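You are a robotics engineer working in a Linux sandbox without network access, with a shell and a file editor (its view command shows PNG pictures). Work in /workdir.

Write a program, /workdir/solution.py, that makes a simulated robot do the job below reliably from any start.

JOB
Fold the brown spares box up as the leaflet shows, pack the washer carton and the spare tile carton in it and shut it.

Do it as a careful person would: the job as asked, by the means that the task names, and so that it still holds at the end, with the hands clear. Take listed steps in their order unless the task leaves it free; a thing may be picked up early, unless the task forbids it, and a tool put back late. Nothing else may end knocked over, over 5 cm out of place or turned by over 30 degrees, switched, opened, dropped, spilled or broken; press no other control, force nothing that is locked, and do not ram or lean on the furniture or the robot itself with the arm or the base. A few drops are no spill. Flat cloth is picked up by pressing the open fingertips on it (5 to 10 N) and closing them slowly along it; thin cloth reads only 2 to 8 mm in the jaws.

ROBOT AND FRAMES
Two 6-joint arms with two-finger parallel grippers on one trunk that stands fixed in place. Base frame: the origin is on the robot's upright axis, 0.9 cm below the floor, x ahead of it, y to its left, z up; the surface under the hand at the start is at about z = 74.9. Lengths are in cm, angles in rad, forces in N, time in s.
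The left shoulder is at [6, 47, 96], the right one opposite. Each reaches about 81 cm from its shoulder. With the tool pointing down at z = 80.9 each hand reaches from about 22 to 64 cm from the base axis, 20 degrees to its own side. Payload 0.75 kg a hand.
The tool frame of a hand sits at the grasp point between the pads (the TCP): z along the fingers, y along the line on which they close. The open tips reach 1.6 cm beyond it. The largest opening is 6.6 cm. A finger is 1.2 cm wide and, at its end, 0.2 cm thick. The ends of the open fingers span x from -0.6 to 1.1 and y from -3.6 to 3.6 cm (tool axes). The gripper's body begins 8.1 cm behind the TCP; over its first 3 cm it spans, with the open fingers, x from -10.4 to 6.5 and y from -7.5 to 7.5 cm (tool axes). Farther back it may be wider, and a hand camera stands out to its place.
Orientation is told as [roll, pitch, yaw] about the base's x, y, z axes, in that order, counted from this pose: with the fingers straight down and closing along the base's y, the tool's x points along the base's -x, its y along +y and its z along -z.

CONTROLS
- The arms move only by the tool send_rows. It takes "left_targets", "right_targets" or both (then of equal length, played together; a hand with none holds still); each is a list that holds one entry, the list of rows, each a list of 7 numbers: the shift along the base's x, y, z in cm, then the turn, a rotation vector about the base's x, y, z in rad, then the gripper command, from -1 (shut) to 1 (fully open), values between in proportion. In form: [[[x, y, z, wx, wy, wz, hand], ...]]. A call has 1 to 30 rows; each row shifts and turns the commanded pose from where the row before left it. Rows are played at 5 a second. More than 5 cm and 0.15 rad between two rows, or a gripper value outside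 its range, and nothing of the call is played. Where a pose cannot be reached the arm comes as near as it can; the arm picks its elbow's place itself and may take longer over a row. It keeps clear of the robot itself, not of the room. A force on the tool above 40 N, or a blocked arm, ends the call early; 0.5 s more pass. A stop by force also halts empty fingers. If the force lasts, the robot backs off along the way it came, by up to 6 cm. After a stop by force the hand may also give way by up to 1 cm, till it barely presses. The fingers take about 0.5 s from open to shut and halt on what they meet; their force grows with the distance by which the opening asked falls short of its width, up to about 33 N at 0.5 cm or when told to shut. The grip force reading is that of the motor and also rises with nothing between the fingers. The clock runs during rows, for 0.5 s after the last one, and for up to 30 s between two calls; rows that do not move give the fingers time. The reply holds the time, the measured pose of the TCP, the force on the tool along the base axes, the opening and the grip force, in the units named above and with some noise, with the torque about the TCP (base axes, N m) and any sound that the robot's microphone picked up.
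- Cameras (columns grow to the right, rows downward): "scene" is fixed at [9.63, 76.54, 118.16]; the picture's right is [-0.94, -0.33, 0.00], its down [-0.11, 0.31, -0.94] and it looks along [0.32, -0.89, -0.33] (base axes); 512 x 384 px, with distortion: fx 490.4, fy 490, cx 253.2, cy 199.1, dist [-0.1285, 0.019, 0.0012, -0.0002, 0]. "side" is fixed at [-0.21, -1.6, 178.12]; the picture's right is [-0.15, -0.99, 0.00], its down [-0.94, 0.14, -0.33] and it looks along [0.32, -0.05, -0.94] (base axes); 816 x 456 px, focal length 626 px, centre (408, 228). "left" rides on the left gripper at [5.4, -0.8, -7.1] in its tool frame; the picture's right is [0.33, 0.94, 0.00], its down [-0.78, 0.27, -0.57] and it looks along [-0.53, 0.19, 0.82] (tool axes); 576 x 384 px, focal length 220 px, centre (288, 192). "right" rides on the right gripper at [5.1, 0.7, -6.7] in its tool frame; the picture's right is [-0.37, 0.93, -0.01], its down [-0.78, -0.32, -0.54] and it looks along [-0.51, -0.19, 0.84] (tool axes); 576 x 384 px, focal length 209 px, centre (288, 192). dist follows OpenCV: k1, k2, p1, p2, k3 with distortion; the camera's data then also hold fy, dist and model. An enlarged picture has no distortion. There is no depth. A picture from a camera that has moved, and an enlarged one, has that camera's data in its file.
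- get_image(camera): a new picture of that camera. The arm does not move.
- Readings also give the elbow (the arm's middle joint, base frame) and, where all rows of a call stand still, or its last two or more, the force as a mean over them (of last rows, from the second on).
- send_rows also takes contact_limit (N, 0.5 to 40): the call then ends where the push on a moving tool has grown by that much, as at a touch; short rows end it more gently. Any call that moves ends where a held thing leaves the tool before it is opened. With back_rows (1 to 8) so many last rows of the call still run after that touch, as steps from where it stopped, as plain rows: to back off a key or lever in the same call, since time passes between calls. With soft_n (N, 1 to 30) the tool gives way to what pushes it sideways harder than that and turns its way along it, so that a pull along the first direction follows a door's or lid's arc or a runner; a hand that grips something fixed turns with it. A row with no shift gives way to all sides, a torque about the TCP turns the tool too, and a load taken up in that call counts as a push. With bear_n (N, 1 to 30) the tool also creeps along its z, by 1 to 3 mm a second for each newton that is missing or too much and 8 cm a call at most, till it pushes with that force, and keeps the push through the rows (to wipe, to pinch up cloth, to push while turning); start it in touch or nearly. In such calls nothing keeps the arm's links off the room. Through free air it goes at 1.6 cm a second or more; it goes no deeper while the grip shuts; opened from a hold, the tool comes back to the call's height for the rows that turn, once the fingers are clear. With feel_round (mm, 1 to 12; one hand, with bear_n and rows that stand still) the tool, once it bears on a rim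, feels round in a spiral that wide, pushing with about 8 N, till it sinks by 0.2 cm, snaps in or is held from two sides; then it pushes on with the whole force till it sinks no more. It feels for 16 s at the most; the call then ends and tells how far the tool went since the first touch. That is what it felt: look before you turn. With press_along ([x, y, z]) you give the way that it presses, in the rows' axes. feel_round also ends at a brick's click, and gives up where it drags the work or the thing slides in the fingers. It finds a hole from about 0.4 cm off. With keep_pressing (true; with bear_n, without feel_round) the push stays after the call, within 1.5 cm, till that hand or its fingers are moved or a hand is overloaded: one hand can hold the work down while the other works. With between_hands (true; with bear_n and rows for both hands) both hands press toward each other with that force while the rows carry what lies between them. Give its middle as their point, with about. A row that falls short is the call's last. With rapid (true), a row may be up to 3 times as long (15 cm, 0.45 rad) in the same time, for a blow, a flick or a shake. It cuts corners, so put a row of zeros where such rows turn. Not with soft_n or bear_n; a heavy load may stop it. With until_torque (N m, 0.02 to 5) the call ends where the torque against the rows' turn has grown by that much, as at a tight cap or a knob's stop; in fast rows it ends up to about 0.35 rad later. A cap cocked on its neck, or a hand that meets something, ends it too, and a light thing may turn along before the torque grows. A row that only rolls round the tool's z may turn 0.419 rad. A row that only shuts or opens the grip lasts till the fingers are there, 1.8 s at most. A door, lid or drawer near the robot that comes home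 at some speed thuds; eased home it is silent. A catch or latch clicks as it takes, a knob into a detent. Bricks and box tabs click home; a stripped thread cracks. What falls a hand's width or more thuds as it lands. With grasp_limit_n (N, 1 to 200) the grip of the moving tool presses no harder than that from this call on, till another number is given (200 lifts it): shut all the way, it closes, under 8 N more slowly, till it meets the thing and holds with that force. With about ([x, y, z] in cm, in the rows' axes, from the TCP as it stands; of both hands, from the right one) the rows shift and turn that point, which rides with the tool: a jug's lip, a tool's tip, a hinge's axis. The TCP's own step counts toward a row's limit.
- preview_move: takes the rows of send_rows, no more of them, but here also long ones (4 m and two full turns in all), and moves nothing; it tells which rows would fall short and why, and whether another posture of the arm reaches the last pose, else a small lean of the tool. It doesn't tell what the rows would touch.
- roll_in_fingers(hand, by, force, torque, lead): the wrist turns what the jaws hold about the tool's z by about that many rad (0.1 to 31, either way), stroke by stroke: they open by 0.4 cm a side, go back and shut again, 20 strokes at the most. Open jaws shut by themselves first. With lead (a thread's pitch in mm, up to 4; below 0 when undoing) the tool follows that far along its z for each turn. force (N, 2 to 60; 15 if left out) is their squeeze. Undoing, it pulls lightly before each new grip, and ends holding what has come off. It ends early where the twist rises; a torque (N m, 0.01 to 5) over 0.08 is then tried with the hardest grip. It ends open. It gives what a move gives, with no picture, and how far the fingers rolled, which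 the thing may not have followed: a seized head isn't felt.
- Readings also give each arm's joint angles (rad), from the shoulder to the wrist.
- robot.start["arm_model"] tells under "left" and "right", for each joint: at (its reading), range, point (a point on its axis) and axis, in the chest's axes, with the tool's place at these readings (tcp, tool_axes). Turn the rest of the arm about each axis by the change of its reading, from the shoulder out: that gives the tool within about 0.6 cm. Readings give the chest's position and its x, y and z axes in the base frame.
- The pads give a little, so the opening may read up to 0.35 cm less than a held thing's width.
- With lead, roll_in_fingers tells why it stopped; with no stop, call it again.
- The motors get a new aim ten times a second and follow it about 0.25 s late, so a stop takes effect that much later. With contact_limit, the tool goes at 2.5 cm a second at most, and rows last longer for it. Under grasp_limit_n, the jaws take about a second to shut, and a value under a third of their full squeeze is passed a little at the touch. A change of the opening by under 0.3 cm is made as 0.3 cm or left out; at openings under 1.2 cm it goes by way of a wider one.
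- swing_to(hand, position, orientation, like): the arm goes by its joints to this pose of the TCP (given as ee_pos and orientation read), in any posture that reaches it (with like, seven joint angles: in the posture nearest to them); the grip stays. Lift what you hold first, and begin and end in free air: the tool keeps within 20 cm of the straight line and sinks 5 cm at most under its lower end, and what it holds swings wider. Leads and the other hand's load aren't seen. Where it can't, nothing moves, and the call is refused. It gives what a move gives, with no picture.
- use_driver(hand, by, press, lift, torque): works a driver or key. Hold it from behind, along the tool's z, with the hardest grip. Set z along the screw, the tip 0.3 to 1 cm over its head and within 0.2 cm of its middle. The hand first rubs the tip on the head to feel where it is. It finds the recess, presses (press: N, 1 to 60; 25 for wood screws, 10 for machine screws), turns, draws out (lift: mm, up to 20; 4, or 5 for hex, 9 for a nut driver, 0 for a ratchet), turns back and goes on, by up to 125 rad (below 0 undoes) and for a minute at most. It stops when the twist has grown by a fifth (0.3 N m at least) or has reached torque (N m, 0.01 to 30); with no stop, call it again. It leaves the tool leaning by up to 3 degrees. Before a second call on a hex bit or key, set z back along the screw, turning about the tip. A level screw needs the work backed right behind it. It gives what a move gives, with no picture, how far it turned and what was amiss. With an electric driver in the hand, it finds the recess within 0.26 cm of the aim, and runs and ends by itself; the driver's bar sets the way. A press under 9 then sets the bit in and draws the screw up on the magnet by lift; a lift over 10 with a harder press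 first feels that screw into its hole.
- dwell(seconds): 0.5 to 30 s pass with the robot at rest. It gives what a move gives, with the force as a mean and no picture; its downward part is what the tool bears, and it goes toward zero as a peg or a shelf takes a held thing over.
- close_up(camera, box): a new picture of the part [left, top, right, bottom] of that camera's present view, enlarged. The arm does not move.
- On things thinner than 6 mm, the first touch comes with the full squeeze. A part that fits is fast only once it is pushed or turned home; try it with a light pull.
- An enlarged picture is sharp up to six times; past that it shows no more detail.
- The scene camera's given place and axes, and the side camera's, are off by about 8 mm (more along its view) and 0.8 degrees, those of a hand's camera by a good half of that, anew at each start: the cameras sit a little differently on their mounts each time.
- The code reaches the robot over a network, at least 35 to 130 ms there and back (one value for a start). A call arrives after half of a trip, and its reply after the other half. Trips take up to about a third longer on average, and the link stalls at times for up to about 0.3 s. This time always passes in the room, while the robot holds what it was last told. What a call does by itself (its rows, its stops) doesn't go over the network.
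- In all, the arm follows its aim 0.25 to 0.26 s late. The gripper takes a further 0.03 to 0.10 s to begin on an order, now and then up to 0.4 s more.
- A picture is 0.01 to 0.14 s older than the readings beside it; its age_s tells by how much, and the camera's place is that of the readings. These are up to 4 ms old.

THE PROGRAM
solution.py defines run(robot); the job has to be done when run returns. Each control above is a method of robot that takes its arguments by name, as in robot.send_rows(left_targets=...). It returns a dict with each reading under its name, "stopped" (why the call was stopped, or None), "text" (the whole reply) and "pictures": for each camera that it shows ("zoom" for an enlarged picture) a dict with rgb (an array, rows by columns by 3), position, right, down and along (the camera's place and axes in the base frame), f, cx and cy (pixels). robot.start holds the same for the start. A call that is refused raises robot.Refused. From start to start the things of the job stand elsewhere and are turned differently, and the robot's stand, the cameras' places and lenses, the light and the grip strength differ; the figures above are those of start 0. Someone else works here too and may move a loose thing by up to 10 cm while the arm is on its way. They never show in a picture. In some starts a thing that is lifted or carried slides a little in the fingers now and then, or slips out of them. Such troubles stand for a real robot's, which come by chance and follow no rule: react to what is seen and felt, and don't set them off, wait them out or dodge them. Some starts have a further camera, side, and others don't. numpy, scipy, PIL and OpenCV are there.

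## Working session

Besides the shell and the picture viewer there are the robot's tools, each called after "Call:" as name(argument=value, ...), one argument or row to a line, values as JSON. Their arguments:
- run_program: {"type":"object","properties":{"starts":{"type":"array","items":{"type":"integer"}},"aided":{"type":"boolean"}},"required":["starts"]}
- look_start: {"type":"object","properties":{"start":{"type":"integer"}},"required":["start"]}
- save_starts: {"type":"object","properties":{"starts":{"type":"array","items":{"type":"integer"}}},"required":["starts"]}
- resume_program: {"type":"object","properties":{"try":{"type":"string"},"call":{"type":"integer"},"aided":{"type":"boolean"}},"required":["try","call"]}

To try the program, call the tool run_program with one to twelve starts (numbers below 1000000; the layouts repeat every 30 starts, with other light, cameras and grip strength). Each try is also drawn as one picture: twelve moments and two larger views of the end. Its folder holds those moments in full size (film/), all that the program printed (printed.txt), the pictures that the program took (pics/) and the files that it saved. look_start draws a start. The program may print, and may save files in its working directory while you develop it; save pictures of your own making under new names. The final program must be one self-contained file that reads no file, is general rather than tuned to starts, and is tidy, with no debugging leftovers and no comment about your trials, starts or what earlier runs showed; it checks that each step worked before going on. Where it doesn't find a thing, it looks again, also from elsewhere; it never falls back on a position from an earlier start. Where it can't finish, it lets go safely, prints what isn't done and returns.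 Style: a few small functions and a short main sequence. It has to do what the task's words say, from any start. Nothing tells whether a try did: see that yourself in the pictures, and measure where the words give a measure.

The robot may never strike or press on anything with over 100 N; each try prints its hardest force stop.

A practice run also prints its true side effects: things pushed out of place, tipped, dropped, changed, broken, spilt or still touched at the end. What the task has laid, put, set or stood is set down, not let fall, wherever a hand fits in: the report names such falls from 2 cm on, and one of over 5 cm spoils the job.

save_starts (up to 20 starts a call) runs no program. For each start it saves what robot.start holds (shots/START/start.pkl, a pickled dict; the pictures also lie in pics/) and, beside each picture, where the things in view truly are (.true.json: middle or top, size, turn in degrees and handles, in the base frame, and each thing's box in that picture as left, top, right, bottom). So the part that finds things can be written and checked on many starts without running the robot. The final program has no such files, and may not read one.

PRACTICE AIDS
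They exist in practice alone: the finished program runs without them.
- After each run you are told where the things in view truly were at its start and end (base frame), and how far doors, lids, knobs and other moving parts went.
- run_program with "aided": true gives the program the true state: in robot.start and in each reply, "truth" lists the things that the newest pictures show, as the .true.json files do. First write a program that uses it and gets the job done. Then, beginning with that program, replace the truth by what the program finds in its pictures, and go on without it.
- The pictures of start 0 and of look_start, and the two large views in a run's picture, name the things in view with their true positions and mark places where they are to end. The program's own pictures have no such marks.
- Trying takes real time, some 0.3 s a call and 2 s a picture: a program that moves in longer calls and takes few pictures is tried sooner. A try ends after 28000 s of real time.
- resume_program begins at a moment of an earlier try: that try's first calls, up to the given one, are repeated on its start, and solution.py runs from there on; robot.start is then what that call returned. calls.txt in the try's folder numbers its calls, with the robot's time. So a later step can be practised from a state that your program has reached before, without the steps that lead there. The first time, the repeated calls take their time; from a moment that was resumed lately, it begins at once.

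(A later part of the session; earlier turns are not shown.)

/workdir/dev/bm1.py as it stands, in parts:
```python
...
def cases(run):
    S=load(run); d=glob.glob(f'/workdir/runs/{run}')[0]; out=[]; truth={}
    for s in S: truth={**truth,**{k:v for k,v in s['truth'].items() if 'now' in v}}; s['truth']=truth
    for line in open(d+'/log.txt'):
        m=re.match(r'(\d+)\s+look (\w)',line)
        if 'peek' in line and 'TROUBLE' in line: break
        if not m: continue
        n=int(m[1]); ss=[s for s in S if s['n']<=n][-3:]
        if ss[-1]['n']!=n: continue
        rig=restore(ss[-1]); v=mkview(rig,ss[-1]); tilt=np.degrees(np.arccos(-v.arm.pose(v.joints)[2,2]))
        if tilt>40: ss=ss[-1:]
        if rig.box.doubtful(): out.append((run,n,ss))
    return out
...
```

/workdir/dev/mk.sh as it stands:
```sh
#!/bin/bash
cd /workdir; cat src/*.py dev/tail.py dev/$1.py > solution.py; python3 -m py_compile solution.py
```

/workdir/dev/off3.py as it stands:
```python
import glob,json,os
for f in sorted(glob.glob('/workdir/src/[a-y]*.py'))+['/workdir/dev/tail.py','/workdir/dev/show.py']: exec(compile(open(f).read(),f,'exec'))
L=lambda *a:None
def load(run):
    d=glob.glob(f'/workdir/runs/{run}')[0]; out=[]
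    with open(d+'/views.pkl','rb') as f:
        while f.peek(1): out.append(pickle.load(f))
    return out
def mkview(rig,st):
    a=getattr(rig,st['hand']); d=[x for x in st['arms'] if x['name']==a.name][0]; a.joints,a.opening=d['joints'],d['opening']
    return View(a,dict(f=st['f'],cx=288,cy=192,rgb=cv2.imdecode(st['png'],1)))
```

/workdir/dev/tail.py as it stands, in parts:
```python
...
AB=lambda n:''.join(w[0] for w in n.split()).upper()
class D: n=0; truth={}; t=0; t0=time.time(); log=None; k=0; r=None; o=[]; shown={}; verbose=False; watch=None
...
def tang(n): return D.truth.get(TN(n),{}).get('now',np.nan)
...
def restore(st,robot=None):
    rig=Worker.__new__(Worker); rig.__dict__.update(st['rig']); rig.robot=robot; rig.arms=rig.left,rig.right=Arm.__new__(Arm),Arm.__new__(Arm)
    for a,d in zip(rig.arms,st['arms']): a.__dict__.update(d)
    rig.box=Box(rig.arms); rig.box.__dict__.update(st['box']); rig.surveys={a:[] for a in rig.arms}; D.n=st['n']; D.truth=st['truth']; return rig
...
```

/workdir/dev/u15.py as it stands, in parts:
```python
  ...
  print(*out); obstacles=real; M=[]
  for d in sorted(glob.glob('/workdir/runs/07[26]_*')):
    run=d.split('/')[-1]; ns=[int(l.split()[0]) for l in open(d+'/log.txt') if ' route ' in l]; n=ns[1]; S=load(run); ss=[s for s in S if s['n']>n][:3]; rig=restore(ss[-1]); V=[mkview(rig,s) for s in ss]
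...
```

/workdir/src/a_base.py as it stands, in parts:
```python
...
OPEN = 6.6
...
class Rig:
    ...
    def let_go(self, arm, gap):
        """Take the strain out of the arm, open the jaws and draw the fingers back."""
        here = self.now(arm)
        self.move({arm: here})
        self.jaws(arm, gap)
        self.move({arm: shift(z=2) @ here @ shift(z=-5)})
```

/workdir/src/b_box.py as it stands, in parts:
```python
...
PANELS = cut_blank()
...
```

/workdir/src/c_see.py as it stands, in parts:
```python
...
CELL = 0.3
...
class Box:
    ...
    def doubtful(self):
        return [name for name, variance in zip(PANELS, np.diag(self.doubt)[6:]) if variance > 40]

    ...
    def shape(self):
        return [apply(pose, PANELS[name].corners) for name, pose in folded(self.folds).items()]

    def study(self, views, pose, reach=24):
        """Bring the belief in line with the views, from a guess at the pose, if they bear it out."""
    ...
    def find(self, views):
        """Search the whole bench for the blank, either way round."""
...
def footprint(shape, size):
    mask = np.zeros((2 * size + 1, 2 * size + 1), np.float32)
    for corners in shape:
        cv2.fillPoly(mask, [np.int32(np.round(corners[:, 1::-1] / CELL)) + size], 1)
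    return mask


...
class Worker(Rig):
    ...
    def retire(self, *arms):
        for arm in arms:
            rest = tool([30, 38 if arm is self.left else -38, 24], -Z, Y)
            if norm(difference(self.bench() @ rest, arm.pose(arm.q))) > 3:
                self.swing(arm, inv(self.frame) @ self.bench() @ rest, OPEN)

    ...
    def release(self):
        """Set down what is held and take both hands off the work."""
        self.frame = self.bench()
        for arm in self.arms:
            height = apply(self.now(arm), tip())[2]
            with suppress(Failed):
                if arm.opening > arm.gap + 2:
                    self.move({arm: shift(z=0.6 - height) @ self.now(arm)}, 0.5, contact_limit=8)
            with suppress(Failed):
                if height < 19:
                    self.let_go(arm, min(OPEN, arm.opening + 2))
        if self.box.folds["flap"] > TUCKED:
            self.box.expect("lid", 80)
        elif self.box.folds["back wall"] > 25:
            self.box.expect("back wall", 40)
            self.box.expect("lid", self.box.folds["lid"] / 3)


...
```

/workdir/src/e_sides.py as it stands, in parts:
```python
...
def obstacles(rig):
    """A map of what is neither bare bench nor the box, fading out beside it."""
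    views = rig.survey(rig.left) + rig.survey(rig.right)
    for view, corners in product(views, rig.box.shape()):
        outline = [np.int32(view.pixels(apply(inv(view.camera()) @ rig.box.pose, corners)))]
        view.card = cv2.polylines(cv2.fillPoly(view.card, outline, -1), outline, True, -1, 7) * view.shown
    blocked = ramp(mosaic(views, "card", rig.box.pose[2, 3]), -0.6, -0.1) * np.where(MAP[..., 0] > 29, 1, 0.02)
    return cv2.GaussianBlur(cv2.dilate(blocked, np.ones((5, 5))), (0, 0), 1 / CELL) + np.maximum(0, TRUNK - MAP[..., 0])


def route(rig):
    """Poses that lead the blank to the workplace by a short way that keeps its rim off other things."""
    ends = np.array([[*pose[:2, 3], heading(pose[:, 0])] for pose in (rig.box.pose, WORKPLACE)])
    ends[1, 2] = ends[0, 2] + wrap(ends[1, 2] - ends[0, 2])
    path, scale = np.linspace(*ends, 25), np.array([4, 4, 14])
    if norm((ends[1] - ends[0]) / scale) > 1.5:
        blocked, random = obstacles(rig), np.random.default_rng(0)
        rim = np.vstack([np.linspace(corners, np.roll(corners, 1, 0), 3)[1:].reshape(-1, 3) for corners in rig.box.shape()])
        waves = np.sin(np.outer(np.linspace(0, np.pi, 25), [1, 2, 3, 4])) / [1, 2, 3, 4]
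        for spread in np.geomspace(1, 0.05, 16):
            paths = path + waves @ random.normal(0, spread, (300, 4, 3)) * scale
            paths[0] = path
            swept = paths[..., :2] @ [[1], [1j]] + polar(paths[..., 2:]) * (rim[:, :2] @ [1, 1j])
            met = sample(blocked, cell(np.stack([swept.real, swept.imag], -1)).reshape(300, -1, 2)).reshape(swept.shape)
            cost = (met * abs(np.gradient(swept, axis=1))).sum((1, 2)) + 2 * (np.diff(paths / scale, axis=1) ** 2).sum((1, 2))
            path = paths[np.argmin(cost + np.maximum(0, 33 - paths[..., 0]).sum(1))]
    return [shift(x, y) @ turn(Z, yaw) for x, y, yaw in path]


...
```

View /workdir/v/a.png

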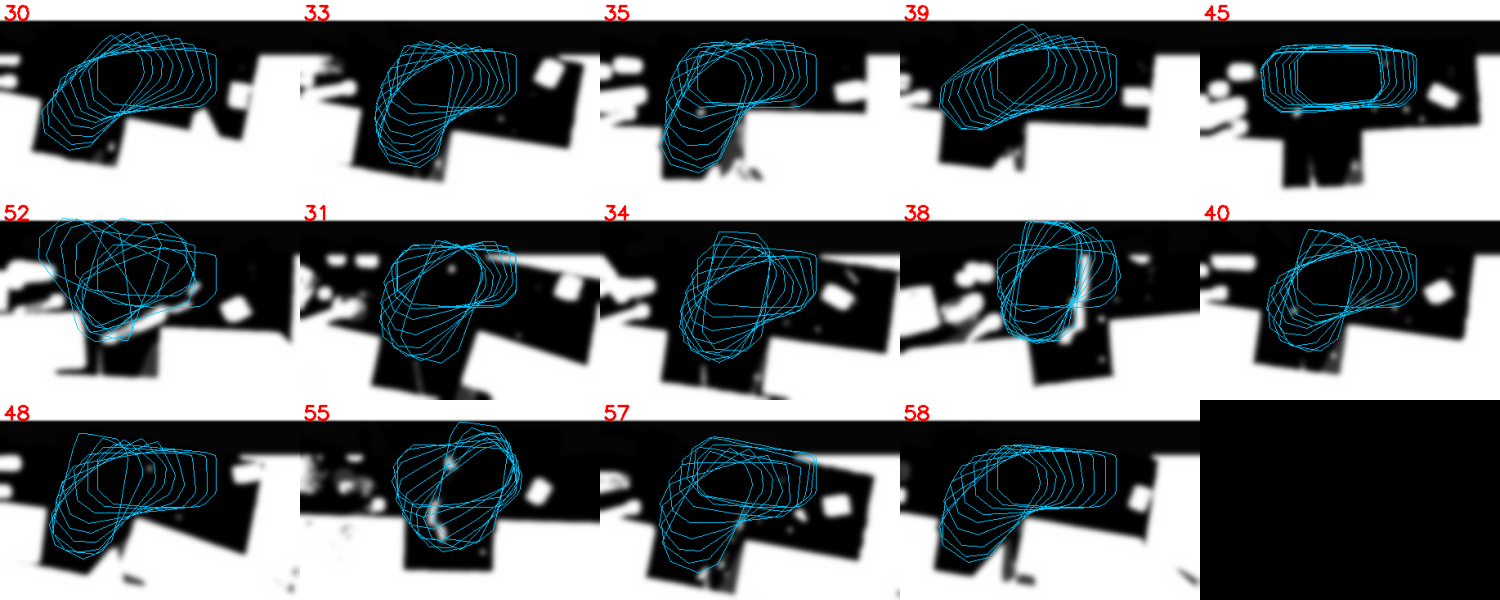

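```bash
cd /workdir && python3 - <<'E'
p='src/e_sides.py'; s=open(p).read()
s=s.replace("cv2.GaussianBlur(cv2.dilate(blocked, np.ones((5, 5))), (0, 0), 1 / CELL)","cv2.GaussianBlur(blocked, (0, 0), 1.5 / CELL)")
a=s.index("        rim = np.vstack("); b=s.index("        waves =")
s=s[:a]+'''        rims = cv2.findContours(np.uint8(footprint(rig.box.shape(), 100)), cv2.RETR_EXTERNAL, cv2.CHAIN_APPROX_NONE)[0]
        rim = (np.vstack(rims)[::5, 0] - 100) * CELL @ [1j, 1]
'''+s[b:]
s=s.replace("* (rim[:, :2] @ [1, 1j])","* rim")
open(p,'w').write(s)
E
export OMP_NUM_THREADS=1 OPENBLAS_NUM_THREADS=1; python3 dev/u15.py
cat > dev/bm3.py <<'E'
exec(open('/workdir/dev/bm1.py').read().split('def job')[0].replace("if rig.box.doubtful(): ","if not out or out[-1][1]!=n: "))
def job(c):
    run,n,ss=c; rig=restore(ss[-1]); V=[mkview(rig,s) for s in ss]; b=rig.box
    if n<15: ok=b.find(V)
    else: ok=b.study(V,b.pose)
    f=D.fit; e=max((abs(b.folds[x]-tang(x)),AB(x)) for x in PANELS if tang(x)==tang(x))
    return f.bad/max(f.good,1),f'{run[-2:]}/{n}:{f.good}/{f.bad} {e[1]}{e[0]:.0f}'
from multiprocessing import Pool
C=[c for d in sorted(glob.glob('/workdir/runs/07[26]_*')) for c in cases(d.split('/')[-1])]; print(len(C))
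with Pool(2) as p: R=p.map(job,C,1)
print(*[r[1] for r in sorted(R)[::-1][:24]],sep='; ')
E
time python3 dev/bm3.py
```

```text
0:1.4/rr25 1:7.4/rr25 2:5.4/rr25 3:6.5/rr25 4:99/rr25 5:1.5/rr25 6:2.1/rr25 7:3.5/rr25 8:1.7/rr25 9:5.2/rr25 10:11.2/rr25 11:99/rr25 12:12.4/rr25 13:5.4/rr25 14:8.4/rr25 15:99/rr25 16:2.1/rr25 17:3.8/rr25 18:14.0/rr25 19:2.8/rr25 20:-0.2/rr25 21:11.5/rr25 22:99/rl17 23:99/rr25 24:11.4/rr25 25:1.7/rr25 26:4.2/rr25 27:11.7/rr25 28:1.7/rr25 29:2.6/rr25
30 2.1 leaflet-9; 33 6.5 leaflet-8; 35 1.0 leaflet2; 39 5.4 plunger tube; 45 99 ; 52 99 ; 31 8.1 yellow float; 34 99 ; 38 1.7 yellow float; 40 11.4 valve housing; 48 16.7 valve housing; 55 -0.4 leaflet4; 57 8.9 plunger tube; 58 0.6 leaflet0; 353
33/786:0/38 L98; 33/777:83/271 L98; 39/718:40/54 L42; 52/728:41/42 L48; 39/720:53/47 BW33; 35/787:49/40 L44; 35/789:58/46 BW30; 52/732:43/33 BW30; 52/730:43/32 BW30; 39/722:61/38 BW33; 35/792:68/39 BW30; 33/797:101/26 L96; 34/544:204/40 RS3; 40/710:95/13 L4; 40/708:85/11 L4; 31/406:182/21 RS5; 31/324:181/19 RS5; 33/818:100/10 L96; 31/374:191/19 RS5; 34/824:103/10 L8; 34/442:174/16 LS2; 31/356:181/16 RS5; 31/306:182/15 RS5; 31/390:182/14 RS5
real	1m23.961s
user	2m41.187s
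sys	0m1.391s
```

```bash
cd /workdir && python3 - <<'E'
p='src/c_see.py'; s=open(p).read()
old='''                    self.let_go(arm, min(OPEN, arm.opening + 2))
'''
s=s.replace(old,old+'''                self.retire(arm)
''')
open(p,'w').write(s)
E
cat > dev/pr.sh <<'E'
#!/bin/bash
cd /workdir; for d in runs/$1_*; do echo -n "${d: -3}: "; awk '$2=="prise"{s=substr($3,1,1) $6; w=1} w==1&&$2=="jaws"{if($5==10){o=$7;w=2}else w=0} w==2&&$2=="look"{printf "%s %s %s | ",s,o,$9; w=0}' $d/log.txt; echo; done
E
chmod +x dev/pr.sh; dev/pr.sh '07[26]'; for s in 34 40; do sed -n '/CK fold_sides/,$p' runs/076_start$s/log.txt | grep -E 'look|tuck|press|!!' | grep -v heard | cut -c1-130 | tail -7; done
```

```text
t30: r2.2 5.99 RS=20/20 | l2.2 6.34 LS=21/21 | 
t33: r2.2 5.84 RS=18/18 | l2.2 6.32 LS=20/20 | 
t35: r2.2 5.9 RS=18/18 | l2.2 6.42 LS=21/21 | 
t39: r2.2 6.03 RS=19/19 | l2.2 6.28 LS=18/18 | 
t45: r2.2 5.88 RS=5/5 | l2.2 6.29 LS=21/20 | 
t52: r2.2 6.2 RS=20/20 | l2.2 6.2 LS=7/7 | 
t31: r2.2 5.91 RS=18/18 | 
t34: r2.2 6.12 RS=8/8 | l2.2 6.28 LS=17/17 | 
t38: r2.2 6.01  | r1.4 6.04  | r3 5.77  | r0.6 5.77  | r3.8 5.03  | r2.2 5.97 RS=18/19 | 
t40: r2.2 5.95 RS=14/13 | l2.2 6.43 LS=8/8 | 
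t48: r2.2 6.24 RS=4/4 | r1.4 6.2 RS=19/20 | 
t55: r2.2 6.02 RS=18/18 | 
t57: r2.2 6.0  | r1.4 6.04  | r3 5.97 RS=19/19 | 
t58: r2.2 6.08 RS=19/19 | 
830 tuck_flap t=2275/1842
833   look l (35.7,4.5,-179) moved -0.0,-0.5,1 fit 138/3/1 L=65/65
836   look l (35.7,4.8,-179) moved 0.0,-0.3,0 fit 117/6/1 L=70/70
839   look l (35.6,5.2,-178) moved 0.1,-0.4,1 fit 128/5/0 L=66/66
853   look l (35.7,5.1,-178) moved -0.1,0.1,0 fit 122/1/0 BW=89/87 L=84/86 F=117/91
853 press_lid 0 t=2305/1887
859   look l (35.7,5.0,-178) moved 0.0,0.0,0 fit 125/0/2 L=96/95 F=117/84
757 tuck_flap t=1911/1688
760   look l (35.7,4.9,-180) moved -0.0,-0.5,-0 fit 103/9/0 L=63/63
763   look l (35.8,5.2,-180) moved -0.1,-0.4,-0 fit 79/7/1 L=69/69
766   look l (35.8,5.6,-180) moved -0.0,-0.4,-0 fit 72/8/1 
780   look l (35.7,5.4,-180) moved 0.0,0.2,-0 fit 113/7/1 BW=89/88 L=82/82 F=93/93
780 press_lid 0 t=1940/1729
786   look l (35.8,5.6,180) moved -0.0,-0.2,-0 fit 129/0/2 L=93/93 F=93/87
```

```bash
cd /workdir && dev/mk.sh g1
```

```text
(no output)
```

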